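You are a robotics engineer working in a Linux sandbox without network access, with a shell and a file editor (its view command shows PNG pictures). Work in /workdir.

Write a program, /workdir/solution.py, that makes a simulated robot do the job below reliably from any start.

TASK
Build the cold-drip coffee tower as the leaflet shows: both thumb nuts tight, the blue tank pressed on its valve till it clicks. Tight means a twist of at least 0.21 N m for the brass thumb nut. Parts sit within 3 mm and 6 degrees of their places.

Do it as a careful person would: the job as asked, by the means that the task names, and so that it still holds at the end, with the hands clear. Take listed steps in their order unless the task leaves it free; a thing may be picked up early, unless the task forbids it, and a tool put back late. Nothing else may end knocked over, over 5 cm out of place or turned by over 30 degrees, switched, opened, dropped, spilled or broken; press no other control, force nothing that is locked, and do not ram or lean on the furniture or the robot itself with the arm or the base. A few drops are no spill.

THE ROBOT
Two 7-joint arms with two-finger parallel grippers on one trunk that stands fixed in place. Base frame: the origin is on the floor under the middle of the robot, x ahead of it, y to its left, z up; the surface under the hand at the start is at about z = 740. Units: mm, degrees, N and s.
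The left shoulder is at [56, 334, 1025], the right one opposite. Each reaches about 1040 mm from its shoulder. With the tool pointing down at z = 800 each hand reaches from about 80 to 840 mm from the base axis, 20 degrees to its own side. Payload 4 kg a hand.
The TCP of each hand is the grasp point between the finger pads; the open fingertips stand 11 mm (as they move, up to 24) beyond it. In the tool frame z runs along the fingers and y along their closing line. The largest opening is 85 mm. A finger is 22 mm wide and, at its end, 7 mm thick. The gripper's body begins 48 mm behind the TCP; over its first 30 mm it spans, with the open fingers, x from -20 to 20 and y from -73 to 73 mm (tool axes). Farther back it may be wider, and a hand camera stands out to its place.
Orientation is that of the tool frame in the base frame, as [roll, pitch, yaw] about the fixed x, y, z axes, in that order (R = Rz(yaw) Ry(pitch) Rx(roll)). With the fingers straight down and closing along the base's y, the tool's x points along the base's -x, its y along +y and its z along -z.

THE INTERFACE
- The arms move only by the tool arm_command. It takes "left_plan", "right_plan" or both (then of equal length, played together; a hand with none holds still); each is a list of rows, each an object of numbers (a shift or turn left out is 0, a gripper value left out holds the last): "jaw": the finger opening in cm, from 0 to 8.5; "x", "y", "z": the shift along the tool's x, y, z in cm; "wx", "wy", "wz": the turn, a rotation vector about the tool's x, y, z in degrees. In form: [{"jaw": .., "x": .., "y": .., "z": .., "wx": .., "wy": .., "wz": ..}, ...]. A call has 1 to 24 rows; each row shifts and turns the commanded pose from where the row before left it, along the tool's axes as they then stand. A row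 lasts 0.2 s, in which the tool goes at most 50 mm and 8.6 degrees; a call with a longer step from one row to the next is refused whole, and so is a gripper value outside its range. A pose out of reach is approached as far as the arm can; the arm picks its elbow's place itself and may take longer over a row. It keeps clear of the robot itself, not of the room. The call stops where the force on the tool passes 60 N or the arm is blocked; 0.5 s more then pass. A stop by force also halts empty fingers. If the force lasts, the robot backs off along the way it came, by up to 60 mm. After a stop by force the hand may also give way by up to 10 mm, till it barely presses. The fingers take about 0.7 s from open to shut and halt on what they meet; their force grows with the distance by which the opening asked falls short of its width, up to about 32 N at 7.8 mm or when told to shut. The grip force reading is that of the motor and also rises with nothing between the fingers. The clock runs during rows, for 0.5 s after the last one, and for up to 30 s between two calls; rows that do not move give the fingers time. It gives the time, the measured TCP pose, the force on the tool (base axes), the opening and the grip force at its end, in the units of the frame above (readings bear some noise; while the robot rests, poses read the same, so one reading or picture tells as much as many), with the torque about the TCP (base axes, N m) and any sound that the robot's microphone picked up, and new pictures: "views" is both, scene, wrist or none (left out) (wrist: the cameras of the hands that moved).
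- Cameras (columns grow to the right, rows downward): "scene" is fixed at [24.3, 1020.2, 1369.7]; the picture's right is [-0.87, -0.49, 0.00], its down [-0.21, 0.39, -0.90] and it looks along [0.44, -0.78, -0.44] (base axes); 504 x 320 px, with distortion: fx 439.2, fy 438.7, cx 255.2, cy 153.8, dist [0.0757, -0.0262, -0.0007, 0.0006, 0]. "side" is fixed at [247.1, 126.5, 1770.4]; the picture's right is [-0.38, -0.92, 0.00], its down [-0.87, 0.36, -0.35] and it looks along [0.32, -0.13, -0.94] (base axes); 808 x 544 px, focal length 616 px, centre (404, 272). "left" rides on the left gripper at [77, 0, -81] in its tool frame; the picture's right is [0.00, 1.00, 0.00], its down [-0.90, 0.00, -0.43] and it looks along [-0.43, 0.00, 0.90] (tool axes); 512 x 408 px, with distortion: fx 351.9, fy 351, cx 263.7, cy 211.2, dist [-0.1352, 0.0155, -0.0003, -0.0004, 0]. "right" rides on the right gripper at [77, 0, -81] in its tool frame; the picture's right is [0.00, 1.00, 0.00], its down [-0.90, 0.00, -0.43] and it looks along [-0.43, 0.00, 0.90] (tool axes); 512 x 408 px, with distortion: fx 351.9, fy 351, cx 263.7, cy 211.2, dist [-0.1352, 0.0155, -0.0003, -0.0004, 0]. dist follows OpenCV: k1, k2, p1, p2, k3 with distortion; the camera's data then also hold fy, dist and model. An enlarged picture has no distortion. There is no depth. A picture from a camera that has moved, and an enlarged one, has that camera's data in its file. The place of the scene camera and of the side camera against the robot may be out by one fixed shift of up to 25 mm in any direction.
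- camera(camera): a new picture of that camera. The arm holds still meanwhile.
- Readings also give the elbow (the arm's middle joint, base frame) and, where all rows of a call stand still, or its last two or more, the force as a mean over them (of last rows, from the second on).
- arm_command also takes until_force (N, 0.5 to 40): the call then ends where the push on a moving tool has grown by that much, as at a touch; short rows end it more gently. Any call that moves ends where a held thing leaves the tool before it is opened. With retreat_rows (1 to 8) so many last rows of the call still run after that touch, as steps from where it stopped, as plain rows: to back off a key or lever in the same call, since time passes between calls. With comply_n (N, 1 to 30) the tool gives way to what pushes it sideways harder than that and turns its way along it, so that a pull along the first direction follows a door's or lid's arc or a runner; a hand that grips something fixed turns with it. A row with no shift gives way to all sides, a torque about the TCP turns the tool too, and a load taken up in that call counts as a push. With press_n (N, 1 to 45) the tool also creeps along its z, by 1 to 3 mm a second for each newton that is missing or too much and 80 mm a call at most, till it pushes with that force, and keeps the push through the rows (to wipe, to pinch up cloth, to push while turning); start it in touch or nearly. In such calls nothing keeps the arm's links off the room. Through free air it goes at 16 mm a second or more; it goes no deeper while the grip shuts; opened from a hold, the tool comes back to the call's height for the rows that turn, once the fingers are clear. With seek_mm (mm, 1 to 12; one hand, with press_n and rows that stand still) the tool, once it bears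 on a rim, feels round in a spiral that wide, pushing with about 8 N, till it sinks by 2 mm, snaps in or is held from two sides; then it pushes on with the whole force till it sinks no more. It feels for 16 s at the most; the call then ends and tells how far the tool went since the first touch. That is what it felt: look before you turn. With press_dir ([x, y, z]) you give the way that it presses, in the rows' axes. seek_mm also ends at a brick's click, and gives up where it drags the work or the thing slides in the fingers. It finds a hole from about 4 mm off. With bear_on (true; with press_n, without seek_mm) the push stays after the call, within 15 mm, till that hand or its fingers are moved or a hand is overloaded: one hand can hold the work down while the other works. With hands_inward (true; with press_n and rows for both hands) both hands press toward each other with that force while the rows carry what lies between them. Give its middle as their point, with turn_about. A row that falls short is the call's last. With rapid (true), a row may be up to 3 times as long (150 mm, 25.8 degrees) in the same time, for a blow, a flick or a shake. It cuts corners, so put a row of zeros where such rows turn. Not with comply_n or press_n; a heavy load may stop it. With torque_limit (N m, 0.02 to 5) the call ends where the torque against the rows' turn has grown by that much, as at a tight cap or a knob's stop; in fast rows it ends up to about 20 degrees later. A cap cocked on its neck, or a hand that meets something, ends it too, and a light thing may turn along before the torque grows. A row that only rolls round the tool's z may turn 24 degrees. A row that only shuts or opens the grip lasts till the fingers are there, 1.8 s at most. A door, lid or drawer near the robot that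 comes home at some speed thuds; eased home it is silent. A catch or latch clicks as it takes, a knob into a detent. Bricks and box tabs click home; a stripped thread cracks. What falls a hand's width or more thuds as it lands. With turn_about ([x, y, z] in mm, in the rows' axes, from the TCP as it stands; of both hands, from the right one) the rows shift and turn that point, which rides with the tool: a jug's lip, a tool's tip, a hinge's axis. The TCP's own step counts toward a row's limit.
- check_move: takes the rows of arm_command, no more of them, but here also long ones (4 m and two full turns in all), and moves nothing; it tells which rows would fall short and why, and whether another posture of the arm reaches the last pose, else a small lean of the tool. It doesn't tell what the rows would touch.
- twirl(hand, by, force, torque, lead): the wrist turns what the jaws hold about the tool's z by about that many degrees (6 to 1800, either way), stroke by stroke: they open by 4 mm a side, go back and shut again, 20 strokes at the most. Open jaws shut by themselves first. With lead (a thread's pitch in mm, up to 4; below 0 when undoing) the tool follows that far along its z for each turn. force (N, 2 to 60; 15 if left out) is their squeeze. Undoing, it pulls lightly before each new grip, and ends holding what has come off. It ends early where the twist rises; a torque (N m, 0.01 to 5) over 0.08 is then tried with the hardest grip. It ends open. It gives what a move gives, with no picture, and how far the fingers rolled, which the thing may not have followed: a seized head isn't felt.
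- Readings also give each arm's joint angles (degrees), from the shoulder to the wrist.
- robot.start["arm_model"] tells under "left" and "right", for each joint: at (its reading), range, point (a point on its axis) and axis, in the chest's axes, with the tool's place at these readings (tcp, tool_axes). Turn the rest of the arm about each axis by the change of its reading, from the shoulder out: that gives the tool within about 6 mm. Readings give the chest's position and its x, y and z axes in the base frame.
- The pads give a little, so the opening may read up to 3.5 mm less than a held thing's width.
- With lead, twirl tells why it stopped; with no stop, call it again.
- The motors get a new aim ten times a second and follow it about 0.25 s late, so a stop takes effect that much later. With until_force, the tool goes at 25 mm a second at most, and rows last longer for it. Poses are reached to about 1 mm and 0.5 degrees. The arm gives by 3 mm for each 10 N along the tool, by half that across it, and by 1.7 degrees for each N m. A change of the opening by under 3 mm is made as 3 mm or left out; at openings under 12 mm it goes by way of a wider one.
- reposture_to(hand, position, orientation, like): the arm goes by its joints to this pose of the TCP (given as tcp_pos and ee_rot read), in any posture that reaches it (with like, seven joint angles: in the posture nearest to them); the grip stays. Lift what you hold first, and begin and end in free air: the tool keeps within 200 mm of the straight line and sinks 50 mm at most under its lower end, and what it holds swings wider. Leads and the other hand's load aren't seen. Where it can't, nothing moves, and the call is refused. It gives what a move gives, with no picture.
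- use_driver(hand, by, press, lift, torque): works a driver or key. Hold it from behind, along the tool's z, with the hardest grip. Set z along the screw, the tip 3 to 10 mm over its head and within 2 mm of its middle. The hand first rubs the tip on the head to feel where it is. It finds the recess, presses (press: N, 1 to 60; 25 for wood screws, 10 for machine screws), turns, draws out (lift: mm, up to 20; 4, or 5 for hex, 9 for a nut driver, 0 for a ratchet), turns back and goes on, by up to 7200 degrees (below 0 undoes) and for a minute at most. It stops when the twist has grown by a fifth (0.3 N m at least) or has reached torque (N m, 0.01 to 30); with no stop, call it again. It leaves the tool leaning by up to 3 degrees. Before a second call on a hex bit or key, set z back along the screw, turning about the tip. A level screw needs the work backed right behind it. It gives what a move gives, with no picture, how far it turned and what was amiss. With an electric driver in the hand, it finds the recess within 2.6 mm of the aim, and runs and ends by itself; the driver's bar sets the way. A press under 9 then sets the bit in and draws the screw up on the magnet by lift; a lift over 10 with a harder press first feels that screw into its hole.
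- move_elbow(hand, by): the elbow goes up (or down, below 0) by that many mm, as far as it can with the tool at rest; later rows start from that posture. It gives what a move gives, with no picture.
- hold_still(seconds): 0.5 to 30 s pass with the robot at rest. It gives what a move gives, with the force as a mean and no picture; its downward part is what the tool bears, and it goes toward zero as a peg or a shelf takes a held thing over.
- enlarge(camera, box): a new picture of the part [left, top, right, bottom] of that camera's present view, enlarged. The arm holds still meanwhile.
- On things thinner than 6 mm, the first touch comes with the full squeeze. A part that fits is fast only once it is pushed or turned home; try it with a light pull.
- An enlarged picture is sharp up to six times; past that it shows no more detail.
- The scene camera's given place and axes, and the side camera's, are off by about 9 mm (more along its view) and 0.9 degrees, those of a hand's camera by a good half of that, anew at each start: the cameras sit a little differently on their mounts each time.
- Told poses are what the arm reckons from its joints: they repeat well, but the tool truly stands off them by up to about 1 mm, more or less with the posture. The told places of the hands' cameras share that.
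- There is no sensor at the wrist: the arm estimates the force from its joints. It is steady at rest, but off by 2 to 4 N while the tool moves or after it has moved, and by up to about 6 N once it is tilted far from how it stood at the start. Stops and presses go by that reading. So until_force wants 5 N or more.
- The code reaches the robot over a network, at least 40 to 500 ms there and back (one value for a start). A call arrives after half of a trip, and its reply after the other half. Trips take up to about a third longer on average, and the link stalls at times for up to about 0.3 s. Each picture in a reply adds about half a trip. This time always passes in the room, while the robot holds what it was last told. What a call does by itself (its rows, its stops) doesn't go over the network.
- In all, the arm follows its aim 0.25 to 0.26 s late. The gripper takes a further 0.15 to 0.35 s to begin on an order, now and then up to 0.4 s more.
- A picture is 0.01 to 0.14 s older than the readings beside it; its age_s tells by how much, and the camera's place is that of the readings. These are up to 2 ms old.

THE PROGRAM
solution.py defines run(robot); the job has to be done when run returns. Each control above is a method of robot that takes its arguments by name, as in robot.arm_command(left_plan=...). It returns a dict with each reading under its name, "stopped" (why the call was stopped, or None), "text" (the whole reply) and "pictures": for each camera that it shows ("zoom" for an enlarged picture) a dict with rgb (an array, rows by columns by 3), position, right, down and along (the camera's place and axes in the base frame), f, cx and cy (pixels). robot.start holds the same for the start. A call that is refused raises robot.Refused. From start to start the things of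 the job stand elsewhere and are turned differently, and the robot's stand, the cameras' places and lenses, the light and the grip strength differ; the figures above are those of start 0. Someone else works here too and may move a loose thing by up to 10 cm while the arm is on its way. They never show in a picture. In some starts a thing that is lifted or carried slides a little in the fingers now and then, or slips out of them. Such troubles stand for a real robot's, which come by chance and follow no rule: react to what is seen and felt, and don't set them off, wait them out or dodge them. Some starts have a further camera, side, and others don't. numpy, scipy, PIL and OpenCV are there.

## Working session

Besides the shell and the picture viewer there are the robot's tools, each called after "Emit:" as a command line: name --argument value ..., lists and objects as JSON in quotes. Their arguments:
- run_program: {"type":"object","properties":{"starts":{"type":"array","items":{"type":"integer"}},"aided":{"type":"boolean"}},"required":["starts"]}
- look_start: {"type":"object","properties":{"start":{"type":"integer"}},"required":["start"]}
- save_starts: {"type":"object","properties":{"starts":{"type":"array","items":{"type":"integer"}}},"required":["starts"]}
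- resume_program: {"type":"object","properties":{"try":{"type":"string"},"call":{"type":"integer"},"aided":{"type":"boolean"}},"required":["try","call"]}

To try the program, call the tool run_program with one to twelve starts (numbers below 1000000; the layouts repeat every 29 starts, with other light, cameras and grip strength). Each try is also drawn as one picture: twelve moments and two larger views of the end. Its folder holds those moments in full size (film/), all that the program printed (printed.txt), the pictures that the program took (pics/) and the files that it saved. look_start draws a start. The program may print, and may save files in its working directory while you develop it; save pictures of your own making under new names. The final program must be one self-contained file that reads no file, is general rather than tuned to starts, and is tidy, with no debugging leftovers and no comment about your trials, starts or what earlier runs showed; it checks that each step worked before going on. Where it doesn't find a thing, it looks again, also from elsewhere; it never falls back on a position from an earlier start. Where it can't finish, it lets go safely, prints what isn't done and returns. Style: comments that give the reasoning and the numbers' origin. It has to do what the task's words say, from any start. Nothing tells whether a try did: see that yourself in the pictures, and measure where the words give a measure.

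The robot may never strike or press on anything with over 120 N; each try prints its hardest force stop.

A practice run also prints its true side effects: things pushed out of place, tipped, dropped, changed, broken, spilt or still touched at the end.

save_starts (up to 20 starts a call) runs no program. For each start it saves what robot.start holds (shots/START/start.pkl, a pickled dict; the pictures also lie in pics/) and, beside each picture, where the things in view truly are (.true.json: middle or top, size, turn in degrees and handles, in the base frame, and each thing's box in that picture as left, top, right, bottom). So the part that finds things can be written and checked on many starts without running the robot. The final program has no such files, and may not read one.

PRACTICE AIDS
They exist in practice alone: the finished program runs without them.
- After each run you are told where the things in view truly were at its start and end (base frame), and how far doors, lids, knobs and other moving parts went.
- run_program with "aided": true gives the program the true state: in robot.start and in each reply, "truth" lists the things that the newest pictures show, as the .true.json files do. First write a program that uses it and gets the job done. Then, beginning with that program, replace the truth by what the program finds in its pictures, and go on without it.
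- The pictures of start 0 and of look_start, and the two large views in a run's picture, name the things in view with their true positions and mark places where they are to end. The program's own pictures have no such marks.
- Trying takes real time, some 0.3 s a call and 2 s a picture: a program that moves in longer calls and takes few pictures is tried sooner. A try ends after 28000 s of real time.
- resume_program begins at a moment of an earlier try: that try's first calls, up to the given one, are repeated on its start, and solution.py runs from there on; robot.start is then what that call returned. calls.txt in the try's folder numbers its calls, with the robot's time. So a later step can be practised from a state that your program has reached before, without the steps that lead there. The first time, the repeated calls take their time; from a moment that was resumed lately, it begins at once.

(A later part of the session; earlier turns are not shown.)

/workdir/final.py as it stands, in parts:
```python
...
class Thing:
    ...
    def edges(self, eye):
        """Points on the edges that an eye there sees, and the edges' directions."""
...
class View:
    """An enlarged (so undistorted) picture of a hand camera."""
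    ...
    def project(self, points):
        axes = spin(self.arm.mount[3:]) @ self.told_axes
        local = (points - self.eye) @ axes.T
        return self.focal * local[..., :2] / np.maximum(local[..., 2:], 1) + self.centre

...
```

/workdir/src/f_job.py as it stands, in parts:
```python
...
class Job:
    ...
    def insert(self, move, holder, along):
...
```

```bash
cd /workdir; cat runs/012_start7/log.txt | grep -v 'sight<pick' | cut -c1-200 | tail -n +18
```

```text
      #115 arm_command ['stopped in row 3 (right hand): touch'] F [-3.4, 0.7, 0.5] [-0.06, -0.49, 0.21] [472.6, -129.5, 841.3] 56.0
  #115 lower short 1.6 lateral [0.23 0.21] F [-3.4, 0.7, 0.5]
    #118 fit funnel sight<insert m=1.82 d=[0.16 0.44 0.  ] a=[0. 0. 0.] err [-0.15  0.53  0.  ] tilt 0
== #118 t=201.0 install ('dark board', 'base', 0)
  plan dark board at [712. -62.] right pitch 12 az 57->3 cost 6.4 
    #129 fit dark board check_hold<pick m=1.69 d=[-0.02 -0.03  0.33] a=[-0.38  0.25 -0.  ] err [-0.37  0.2   0.33] tilt 0 dyaw 0.5
    #132 fit base sight<insert m=0.61 d=[-0.01  2.18  0.  ] a=[ 0.   0.  -0.7] err [-0.6   1.15  0.  ] tilt 0 dyaw -0.9
    #133 fit dark board check_hold<insert m=1.77 d=[-0.3  -0.39  0.02] a=[-0.03  0.61  0.  ] err [-0.08  0.35  1.03] tilt 0 dyaw 0.1
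      #141 arm_command ['stopped in row 22 (right hand): touch'] F [-0.8, 0.4, 0.0] [-0.13, -0.27, 0.24] [491.9, -128.9, 876.0] 58.0
  #141 lower short -0.3 lateral [0.25 0.06] F [-0.8, 0.4, 0.0]
    #144 fit dark board sight<insert m=1.43 d=[ 0.12 -0.5   0.  ] a=[0.   0.   0.27] err [0.53 0.65 1.  ] tilt 0 dyaw 0.4
== #144 t=241.3 install ('cup', 'dark board', 0)
  plan cup at [617.  88.] left pitch 0 az -38->-43 cost 2.4 
  !! #148 the cup is not where it was
   refind cup [617.  88. 740.] [566.0, 77.0, 767.0] -119.0 0
  plan cup at [566.  77.] right pitch 0 az 45->40 cost 2.4 
    #179 settle left [ 0.56 -0.4  -0.06]
    #182 fit cup check_hold<pick m=1.07 d=[-0.26 -0.17  0.14] a=[-0.56  0.56  0.  ] err [-0.49  0.29  0.14] tilt 0
    #185 fit dark board sight<insert m=1.24 d=[-0.38 -0.38  0.  ] a=[0.  0.  0.3] err [0.03 0.78 1.  ] tilt 0 dyaw 0.5
    #186 fit cup check_hold<insert m=0.91 d=[ 0.62 -0.05  0.13] a=[-0.17  0.2  -0.  ] err [-0.77 -0.06  0.23] tilt 0
  #194 lower short -2.1 lateral [-0.45  0.11] F [-3.5, 0.7, 3.0]
    #197 fit cup sight<insert m=0.80 d=[0.53 0.84 0.  ] a=[0. 0. 0.] err [0.56 0.62 2.  ] tilt 0
== #197 t=316.8 install ('filter', 'cup', 0)
  plan filter at [469. 215.] left pitch 0 az -38->-50 cost 3.2 
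    #207 fit filter check_hold<pick m=1.38 d=[-0.41  0.39 -0.62] a=[ 0.3   0.39 -0.  ] err [-1.32 -0.82 -0.62] tilt 0
    #210 fit cup sight<insert m=1.09 d=[ 0.06 -1.03  0.  ] a=[0. 0. 0.] err [ 0.09 -1.26  2.  ] tilt 0
    #211 fit filter check_hold<insert m=1.30 d=[ 0.1   0.71 -0.67] a=[0.91 0.77 0.01] err [-0.7  -0.97  0.21] tilt 0
      #217 arm_command ['stopped in row 24 (left hand): touch'] F [0.3, -0.9, 4.4] [0.17, 0.13, 0.03] [472.9, -129.2, 902.5] 12.7
  #217 lower short -1.1 lateral [0.51 0.48] F [0.3, -0.9, 4.4]
    #220 fit filter sight<insert m=0.99 d=[ 1.31 -0.66  0.  ] a=[0. 0. 0.] err [ 0.4  -1.91  2.  ] tilt 0
== #220 t=349.4 install ('spreader', 'cup', 0)
  plan spreader at [498. 307.] left pitch 0 az -22->-43 cost 2.4 
    #231 fit spreader check_hold<pick m=2.24 d=[-0.12  0.05 -0.18] a=[0.07 0.18 0.  ] err [-0.29 -1.49 -0.68] tilt 0
    #234 fit cup sight<insert m=1.00 d=[0.25 0.03 0.  ] a=[0. 0. 0.] err [ 0.34 -1.22  2.  ] tilt 0
    #235 fit spreader check_hold<insert m=1.89 d=[-0.12  0.03 -0.8 ] a=[0.35 0.37 0.  ] err [-0.46 -1.23 -0.8 ] tilt 0
  #246 lower short -2.0 lateral [-0.01 -0.19] F [-0.8, 1.9, 5.7]
    #249 fit spreader sight<insert m=1.01 d=[ 1.62 -0.5   0.  ] a=[0. 0. 0.] err [ 0.97 -1.72  2.5 ] tilt 0
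== #249 t=386.6 install ('pale board', 'base', 0)
  plan pale board at [ 501. -335.] right pitch 0 az 83->3 cost 3.2 
    #262 settle left [ 0.23 -0.52  0.  ]
    #265 fit pale board check_hold<pick m=2.29 d=[-0.01 -0.08  0.  ] a=[-0.08  0.01  0.  ] err [ 0.24 -0.13  0.  ] tilt 0 dyaw 0.3
    #268 fit base sight<insert m=0.51 d=[-0.84  0.33  0.  ] a=[ 0.    0.   -0.34] err [-0.84  0.33  0.  ] tilt 0 dyaw -0.3
    #269 fit pale board check_hold<insert m=1.82 d=[-0.71 -0.1   0.38] a=[-0.1   1.89 -0.01] err [-0.73  0.42  0.28] tilt 0 dyaw 0.1
      #276 arm_command ['stopped in row 11 (right hand): touch'] F [-2.7, -1.1, 1.6] [0.08, -0.29, 0.05] [471.4, -129.8, 964.9] 58.0
      #277 arm_command ['stopped in row 3 (right hand): touch'] F [-3.1, 1.0, 1.5] [-0.12, -0.61, -0.04] [471.4, -129.8, 965.0] 58.0
  #277 lower short 7.2 lateral [0.43 0.15] F [-3.1, 1.0, 1.5]
    #280 fit pale board sight<insert m=1.88 d=[-0.5   0.38  0.  ] a=[ 0.    0.   -0.15] err [-0.34  0.71  0.  ] tilt 0 dyaw -0.5
== #280 t=433.7 install ('nut', 'pale board', -70.0)
  plan nut at [ 375. -246.] left pitch 0 az -68->-65 cost 2.9 
    #295 fit nut check_hold<pick m=1.16 d=[-0.01  0.11  0.14] a=[ 0.35  0.15 -0.  ] err [-1.09 -1.79  0.14] tilt 0
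      #296 arm_command ['stopped in row 6 (left hand): the held thing left the tool'] F [0.8, -0.2, -0.1] [0.05, 0.06, -0.05] [375.1, -246.9, 916.8] 0.0
  !! #296 the left arm stopped on its way: stopped in row 6 (left hand): the held thing left the tool; the commanded pose is now the measured one
   refind nut [ 374.75 -247.25  740.  ] [340.0, -261.0, 747.0] -144.0 180
Traceback (most recent call last):
  File "solution.py", line 979, in install
    return self.insert(move, holder, along)
           ~~~~~~~~~~~^^^^^^^^^^^^^^^^^^^^^
  File "solution.py", line 944, in insert
    self.travel(arm, moved(pose, aside + (part.kind.lead + 50) * UP))
    ~~~~~~~~~~~^^^^^^^^^^^^^^^^^^^^^^^^^^^^^^^^^^^^^^^^^^^^^^^^^^^^^^
  File "solution.py", line 745, in travel
    self.route(arm, goal, jaw)
    ~~~~~~~~~~^^^^^^^^^^^^^^^^
  File "solution.py", line 1059, in g
    r = f(self, *a, **k)
  File "solution.py", line 772, in route
    raise Trouble(f"the {arm.name} arm stopped on its way: {stopped}")
<run_path>.Trouble: the left arm stopped on its way: stopped in row 6 (left hand): the held thing left the tool; the commanded pose is now the measured one

During handling of the above exception, another exception occurred:

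Traceback (most recent call last):
  File "solution.py", line 1098, in run
    try: _run(Spy(robot))
         ~~~~^^^^^^^^^^^^
  File "solution.py", line 1006, in run
    Job(robot).build()
    ~~~~~~~~~~~~~~~~^^
  File "solution.py", line 1000, in build
    self.install(*step)
    ~~~~~~~~~~~~^^^^^^^
  File "solution.py", line 1059, in g
    r = f(self, *a, **k)
  File "solution.py", line 982, in install
    self.recover(move.arm, part, trouble)
    ~~~~~~~~~~~~^^^^^^^^^^^^^^^^^^^^^^^^^
  File "solution.py", line 1059, in g
    r = f(self, *a, **k)
  File "solution.py", line 988, in recover
    self.look_again(arm, part)
    ~~~~~~~~~~~~~~~^^^^^^^^^^^
  File "solution.py", line 1092, in _again
    if th is part and (t['tilt'] > 10 or abs(t['foot_top_z'][0] - 740) > 3): raise RuntimeError('lying')
                                                                             ^^^^^^^^^^^^^^^^^^^^^^^^^^^
RuntimeError: lying

end {'n': 315, 't': 492.8}
```

```bash
cd /workdir; cat runs/012_start11/log.txt | grep -v '^  File\|^    [a-z~^]\|^     *[~^]' | cut -c1-200 | tail -n +17; grep -n "cup sight" runs/012_start7/log.txt | head -3 | cut -c1-200
```

```text
    #93 fit funnel sight<pick m=2.29 d=[-0.72 -0.28  0.  ] a=[0. 0. 0.] err [ 0.22 -0.84  0.  ] tilt 0
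    #101 fit funnel sight<pick m=1.79 d=[0.62 0.34 0.  ] a=[0. 0. 0.] err [-0.16 -1.5  -1.  ] tilt 0
    #102 fit funnel check_hold<pick m=2.31 d=[0.22 0.38 0.93] a=[ 0.11 -0.06  0.  ] err [ 0.05 -1.14 -0.07] tilt 0
    #105 fit carafe sight<insert m=1.50 d=[-0.75 -2.    0.  ] a=[0. 0. 0.] err [ 1.13 -0.63  0.  ] tilt 0
    #106 fit funnel check_hold<insert m=2.48 d=[0.7  0.68 0.52] a=[0. 0. 0.] err [ 0.74 -0.54  0.42] tilt 0
      #116 arm_command ['stopped in row 7 (right hand): touch'] F [-2.2, -1.1, 1.5] [0.14, -0.54, 0.29] [491.9, -82.0, 841.2] 56.7
  #116 lower short 0.9 lateral [-0.38 -0.01] F [-2.2, -1.1, 1.5]
    #119 fit funnel sight<insert m=2.40 d=[-0.03  0.16  0.  ] a=[0. 0. 0.] err [ 0.1  -0.47  0.  ] tilt 0
== #119 t=191.2 install ('dark board', 'base', 0)
  plan dark board at [669.  83.] left pitch 0 az -38->-96 cost 4.2 
    #123 fit dark board sight<pick m=1.85 d=[1.38 1.62 0.  ] a=[ 0.    0.   -0.23] err [1.38 1.62 0.  ] tilt 0 dyaw -0.2
    #126 fit dark board sight<pick m=1.42 d=[0.19 0.81 0.  ] a=[ 0.    0.   -0.57] err [1.56 2.44 0.  ] tilt 0 dyaw -0.8
    #133 settle left [ 0.39 -0.15 -0.6 ]
    #135 fit dark board sight<pick m=1.53 d=[-0.19 -0.06  0.  ] a=[0.   0.   1.89] err [0.38 0.38 0.  ] tilt 0 dyaw 1.1
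    #136 fit dark board check_hold<pick m=1.93 d=[-0.43  0.51 -1.5 ] a=[ 0.28  0.35 -0.  ] err [-0.02  0.85 -1.5 ] tilt 0 dyaw 1.1
    #138 route left miss [-19.17  16.21  -0.4    0.07  -0.  ] joints [ 37.7  55.6 -17.8  21.9  14.9 103.2  53.4] off [-1. -1. -2.  3.  1. -2. -0.]
    #139 fit base sight<insert m=1.08 d=[ 3.95 -0.31  0.  ] a=[ 0.    0.   -2.82] err [5.83 1.07 0.  ] tilt 0 dyaw -3.0
    #140 fit dark board check_hold<insert m=1.62 d=[-0.31  1.86 -1.69] a=[ 0.26 -0.04  0.  ] err [ 0.59  2.33 -1.09] tilt 0 dyaw 0.9
      #145 arm_command ['stopped in row 10 (left hand): touch'] F [-1.3, 1.6, 3.8] [-0.46, -0.04, 0.06] [492.9, -102.1, 965.3] 58.0
      #146 arm_command ['stopped in row 4 (left hand): touch'] F [0.6, 2.1, 2.3] [-0.56, 0.13, 0.02] [492.9, -102.1, 965.3] 58.0
  #146 lower short 91.4 lateral [-0.79 -0.06] F [0.6, 2.1, 2.3]
    #149 fit dark board sight<insert m=0.06 d=[-0.38  0.62  0.  ] a=[0.   0.   0.61] err [ -1.55   1.69 -93.  ] tilt 23 dyaw 1.6
== #149 t=231.6 install ('cup', 'dark board', 0)
  plan cup at [535.51 278.02] left pitch 0 az -22->-54 cost 2.4 
    #151 fit cup sight<pick m=1.57 d=[-0.06 -0.5   0.  ] a=[0. 0. 0.] err [1.44 0.52 0.  ] tilt 0
    #154 fit cup sight<pick m=1.15 d=[-0.31  0.06  0.  ] a=[0. 0. 0.] err [1.13 0.58 0.  ] tilt 0
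    #156 fit cup sight<pick m=1.18 d=[0.31 0.94 0.  ] a=[0. 0. 0.] err [1.44 0.52 0.  ] tilt 0
    #157 fit cup check_hold<pick m=1.32 d=[-0.94  0.39 -1.05] a=[ 0.25  0.61 -0.  ] err [ 0.79  0.78 -1.05] tilt 0
    #160 fit dark board sight<insert m=0.32 d=[-1.5 -3.   0. ] a=[0.   0.   3.56] err [-23.67  10.07 -53.  ] tilt 25 dyaw 25.6
  !! #160 the dark board is not where it was
      #161 arm_command ['heard: thud'] F [0.5, 0.0, -0.5] [-0.1, 0.31, -0.04] [476.7, -53.4, 1026.6] 70.1
      #162 arm_command ['heard: thud'] F [-1.4, 1.3, 0.3] [-0.11, -0.04, -0.02] [476.6, -53.5, 1056.6] 70.1
   refind base [497.83 -79.93 740.  ] [492.0, -81.0, 849.0] 84.0 0
   refind cup [535.13 277.58 740.  ] [46.0, -540.0, 27.0] 127.0 76
Traceback (most recent call last):
<run_path>.Trouble: the dark board is not where it was

During handling of the above exception, another exception occurred:

Traceback (most recent call last):
RuntimeError: lying

end {'n': 179, 't': 271.9}
40:    #148 fit cup sight<pick m=0.06 d=[7.5  6.94 0.  ] a=[0. 0. 0.] err [58.5  17.94  0.  ] tilt 0
44:    #169 fit cup sight<pick m=1.69 d=[-1.31 -0.12  0.  ] a=[0. 0. 0.] err [-1.31 -0.12  0.  ] tilt 0
45:    #172 fit cup sight<pick m=1.04 d=[0.25 0.12 0.  ] a=[0. 0. 0.] err [-1.06  0.    0.  ] tilt 0
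```

View /workdir/runs/012_start11/film.png

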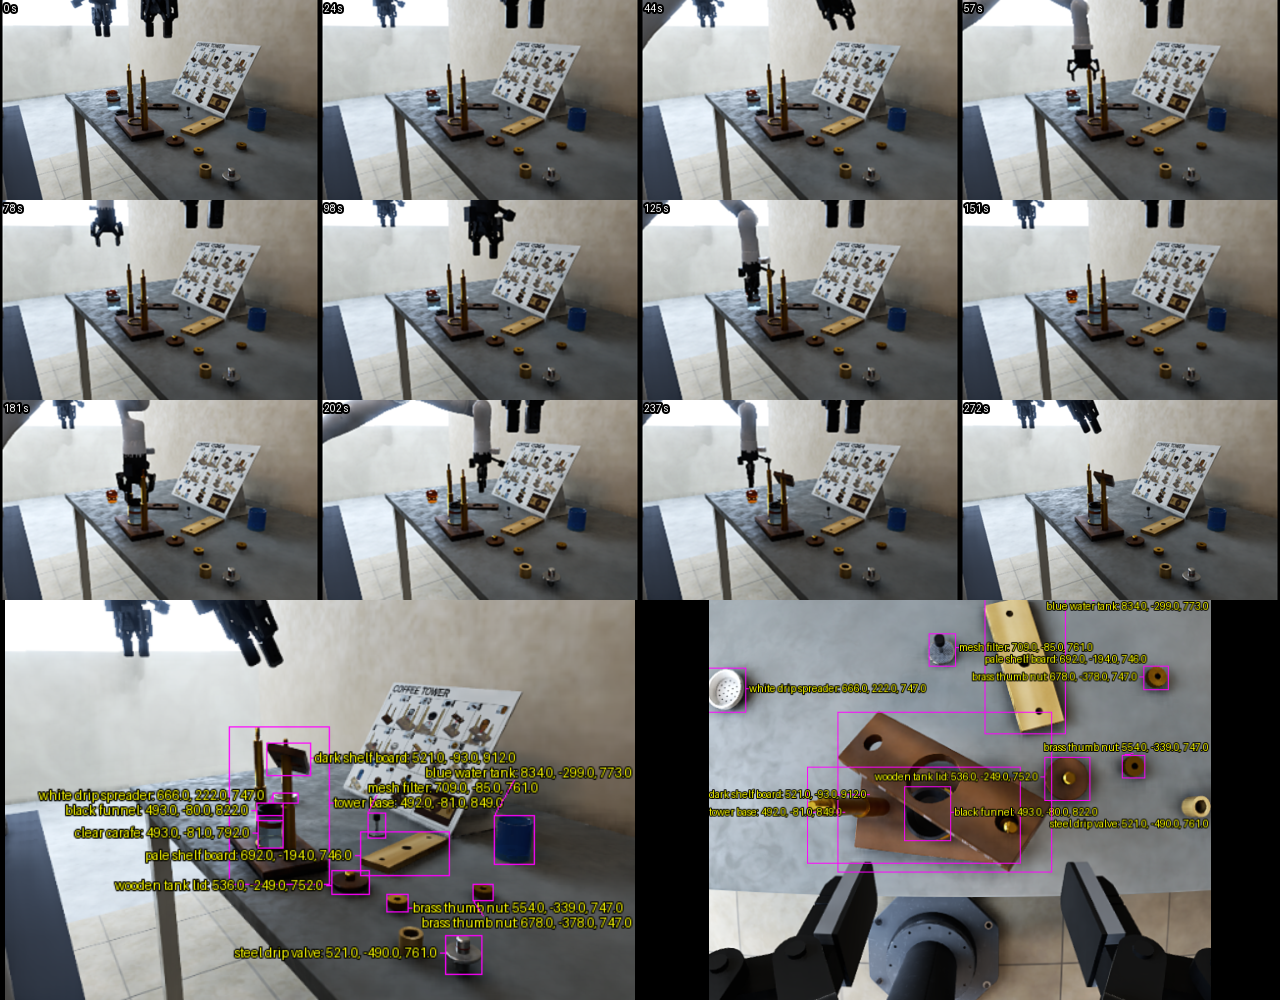

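```bash
cd /workdir; cat > dev/rec.py <<'E'
import pickle,sys,glob,types,numpy as np,cv2
sys.path.insert(0,'/workdir')
import importlib, final as S
np.set_printoptions(precision=2,suppress=True,linewidth=220)
def load(run): return pickle.load(open(glob.glob(f'/workdir/runs/{run}*/rec.pkl')[0],'rb'))
def view(r,mount=None):
    v=S.View.__new__(S.View); v.rgb=cv2.imdecode(r['jpg'],1); v.focal=r['f']; v.centre=r['c']; v.told_place=r['place']; v.told_axes=r['axes']; v.fields={}
    v.clear=cv2.imdecode(r['clear'],0).astype(np.float32); v.arm=types.SimpleNamespace(mount=r.get('mount',np.zeros(6)) if mount is None else mount,name=r['hand']); return v
def draw(v,things,text=''):
    im=(v.rgb*(0.6+0.4*v.clear[...,None])).astype(np.uint8)[...,::-1].copy()
    for t in things:
        for u in v.project(t.edges(v.eye)[0]):
            if abs(u).max()<3000: cv2.circle(im,tuple((u*8).round().astype(int)),8,(0,255,0),-1,cv2.LINE_AA,3)
    cv2.putText(im,text,(4,18),0,0.55,(0,0,255),2); return im
def sheet(ims,cols=4,scale=1,out='/workdir/pics/a.png'):
    ims=ims+[0*ims[0]]*(-len(ims)%cols)
    cv2.imwrite(out,cv2.resize(np.vstack([np.hstack(ims[i:i+cols]) for i in range(0,len(ims),cols)]),None,fx=scale,fy=scale,interpolation=cv2.INTER_AREA))
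if __name__=='__main__':
    ims=[]
    for a in sys.argv[1:]:
        run,ns=a.split(':'); R=load(run)
        for n in ns.split(','):
            r=[r for r in R['fits'] if r['n']==int(n)][-1]
            ims.append(draw(view(r),[S.Thing(r['name'],*r['found'])],f"{run} #{n} {r['match']:.2f}"))
    sheet(ims,4,0.9)
E
python3 dev/rec.py 012_start11:139,126,135,140 012_start7:132,268,269,185,182,186,210,220
```

```text
(no output)
```

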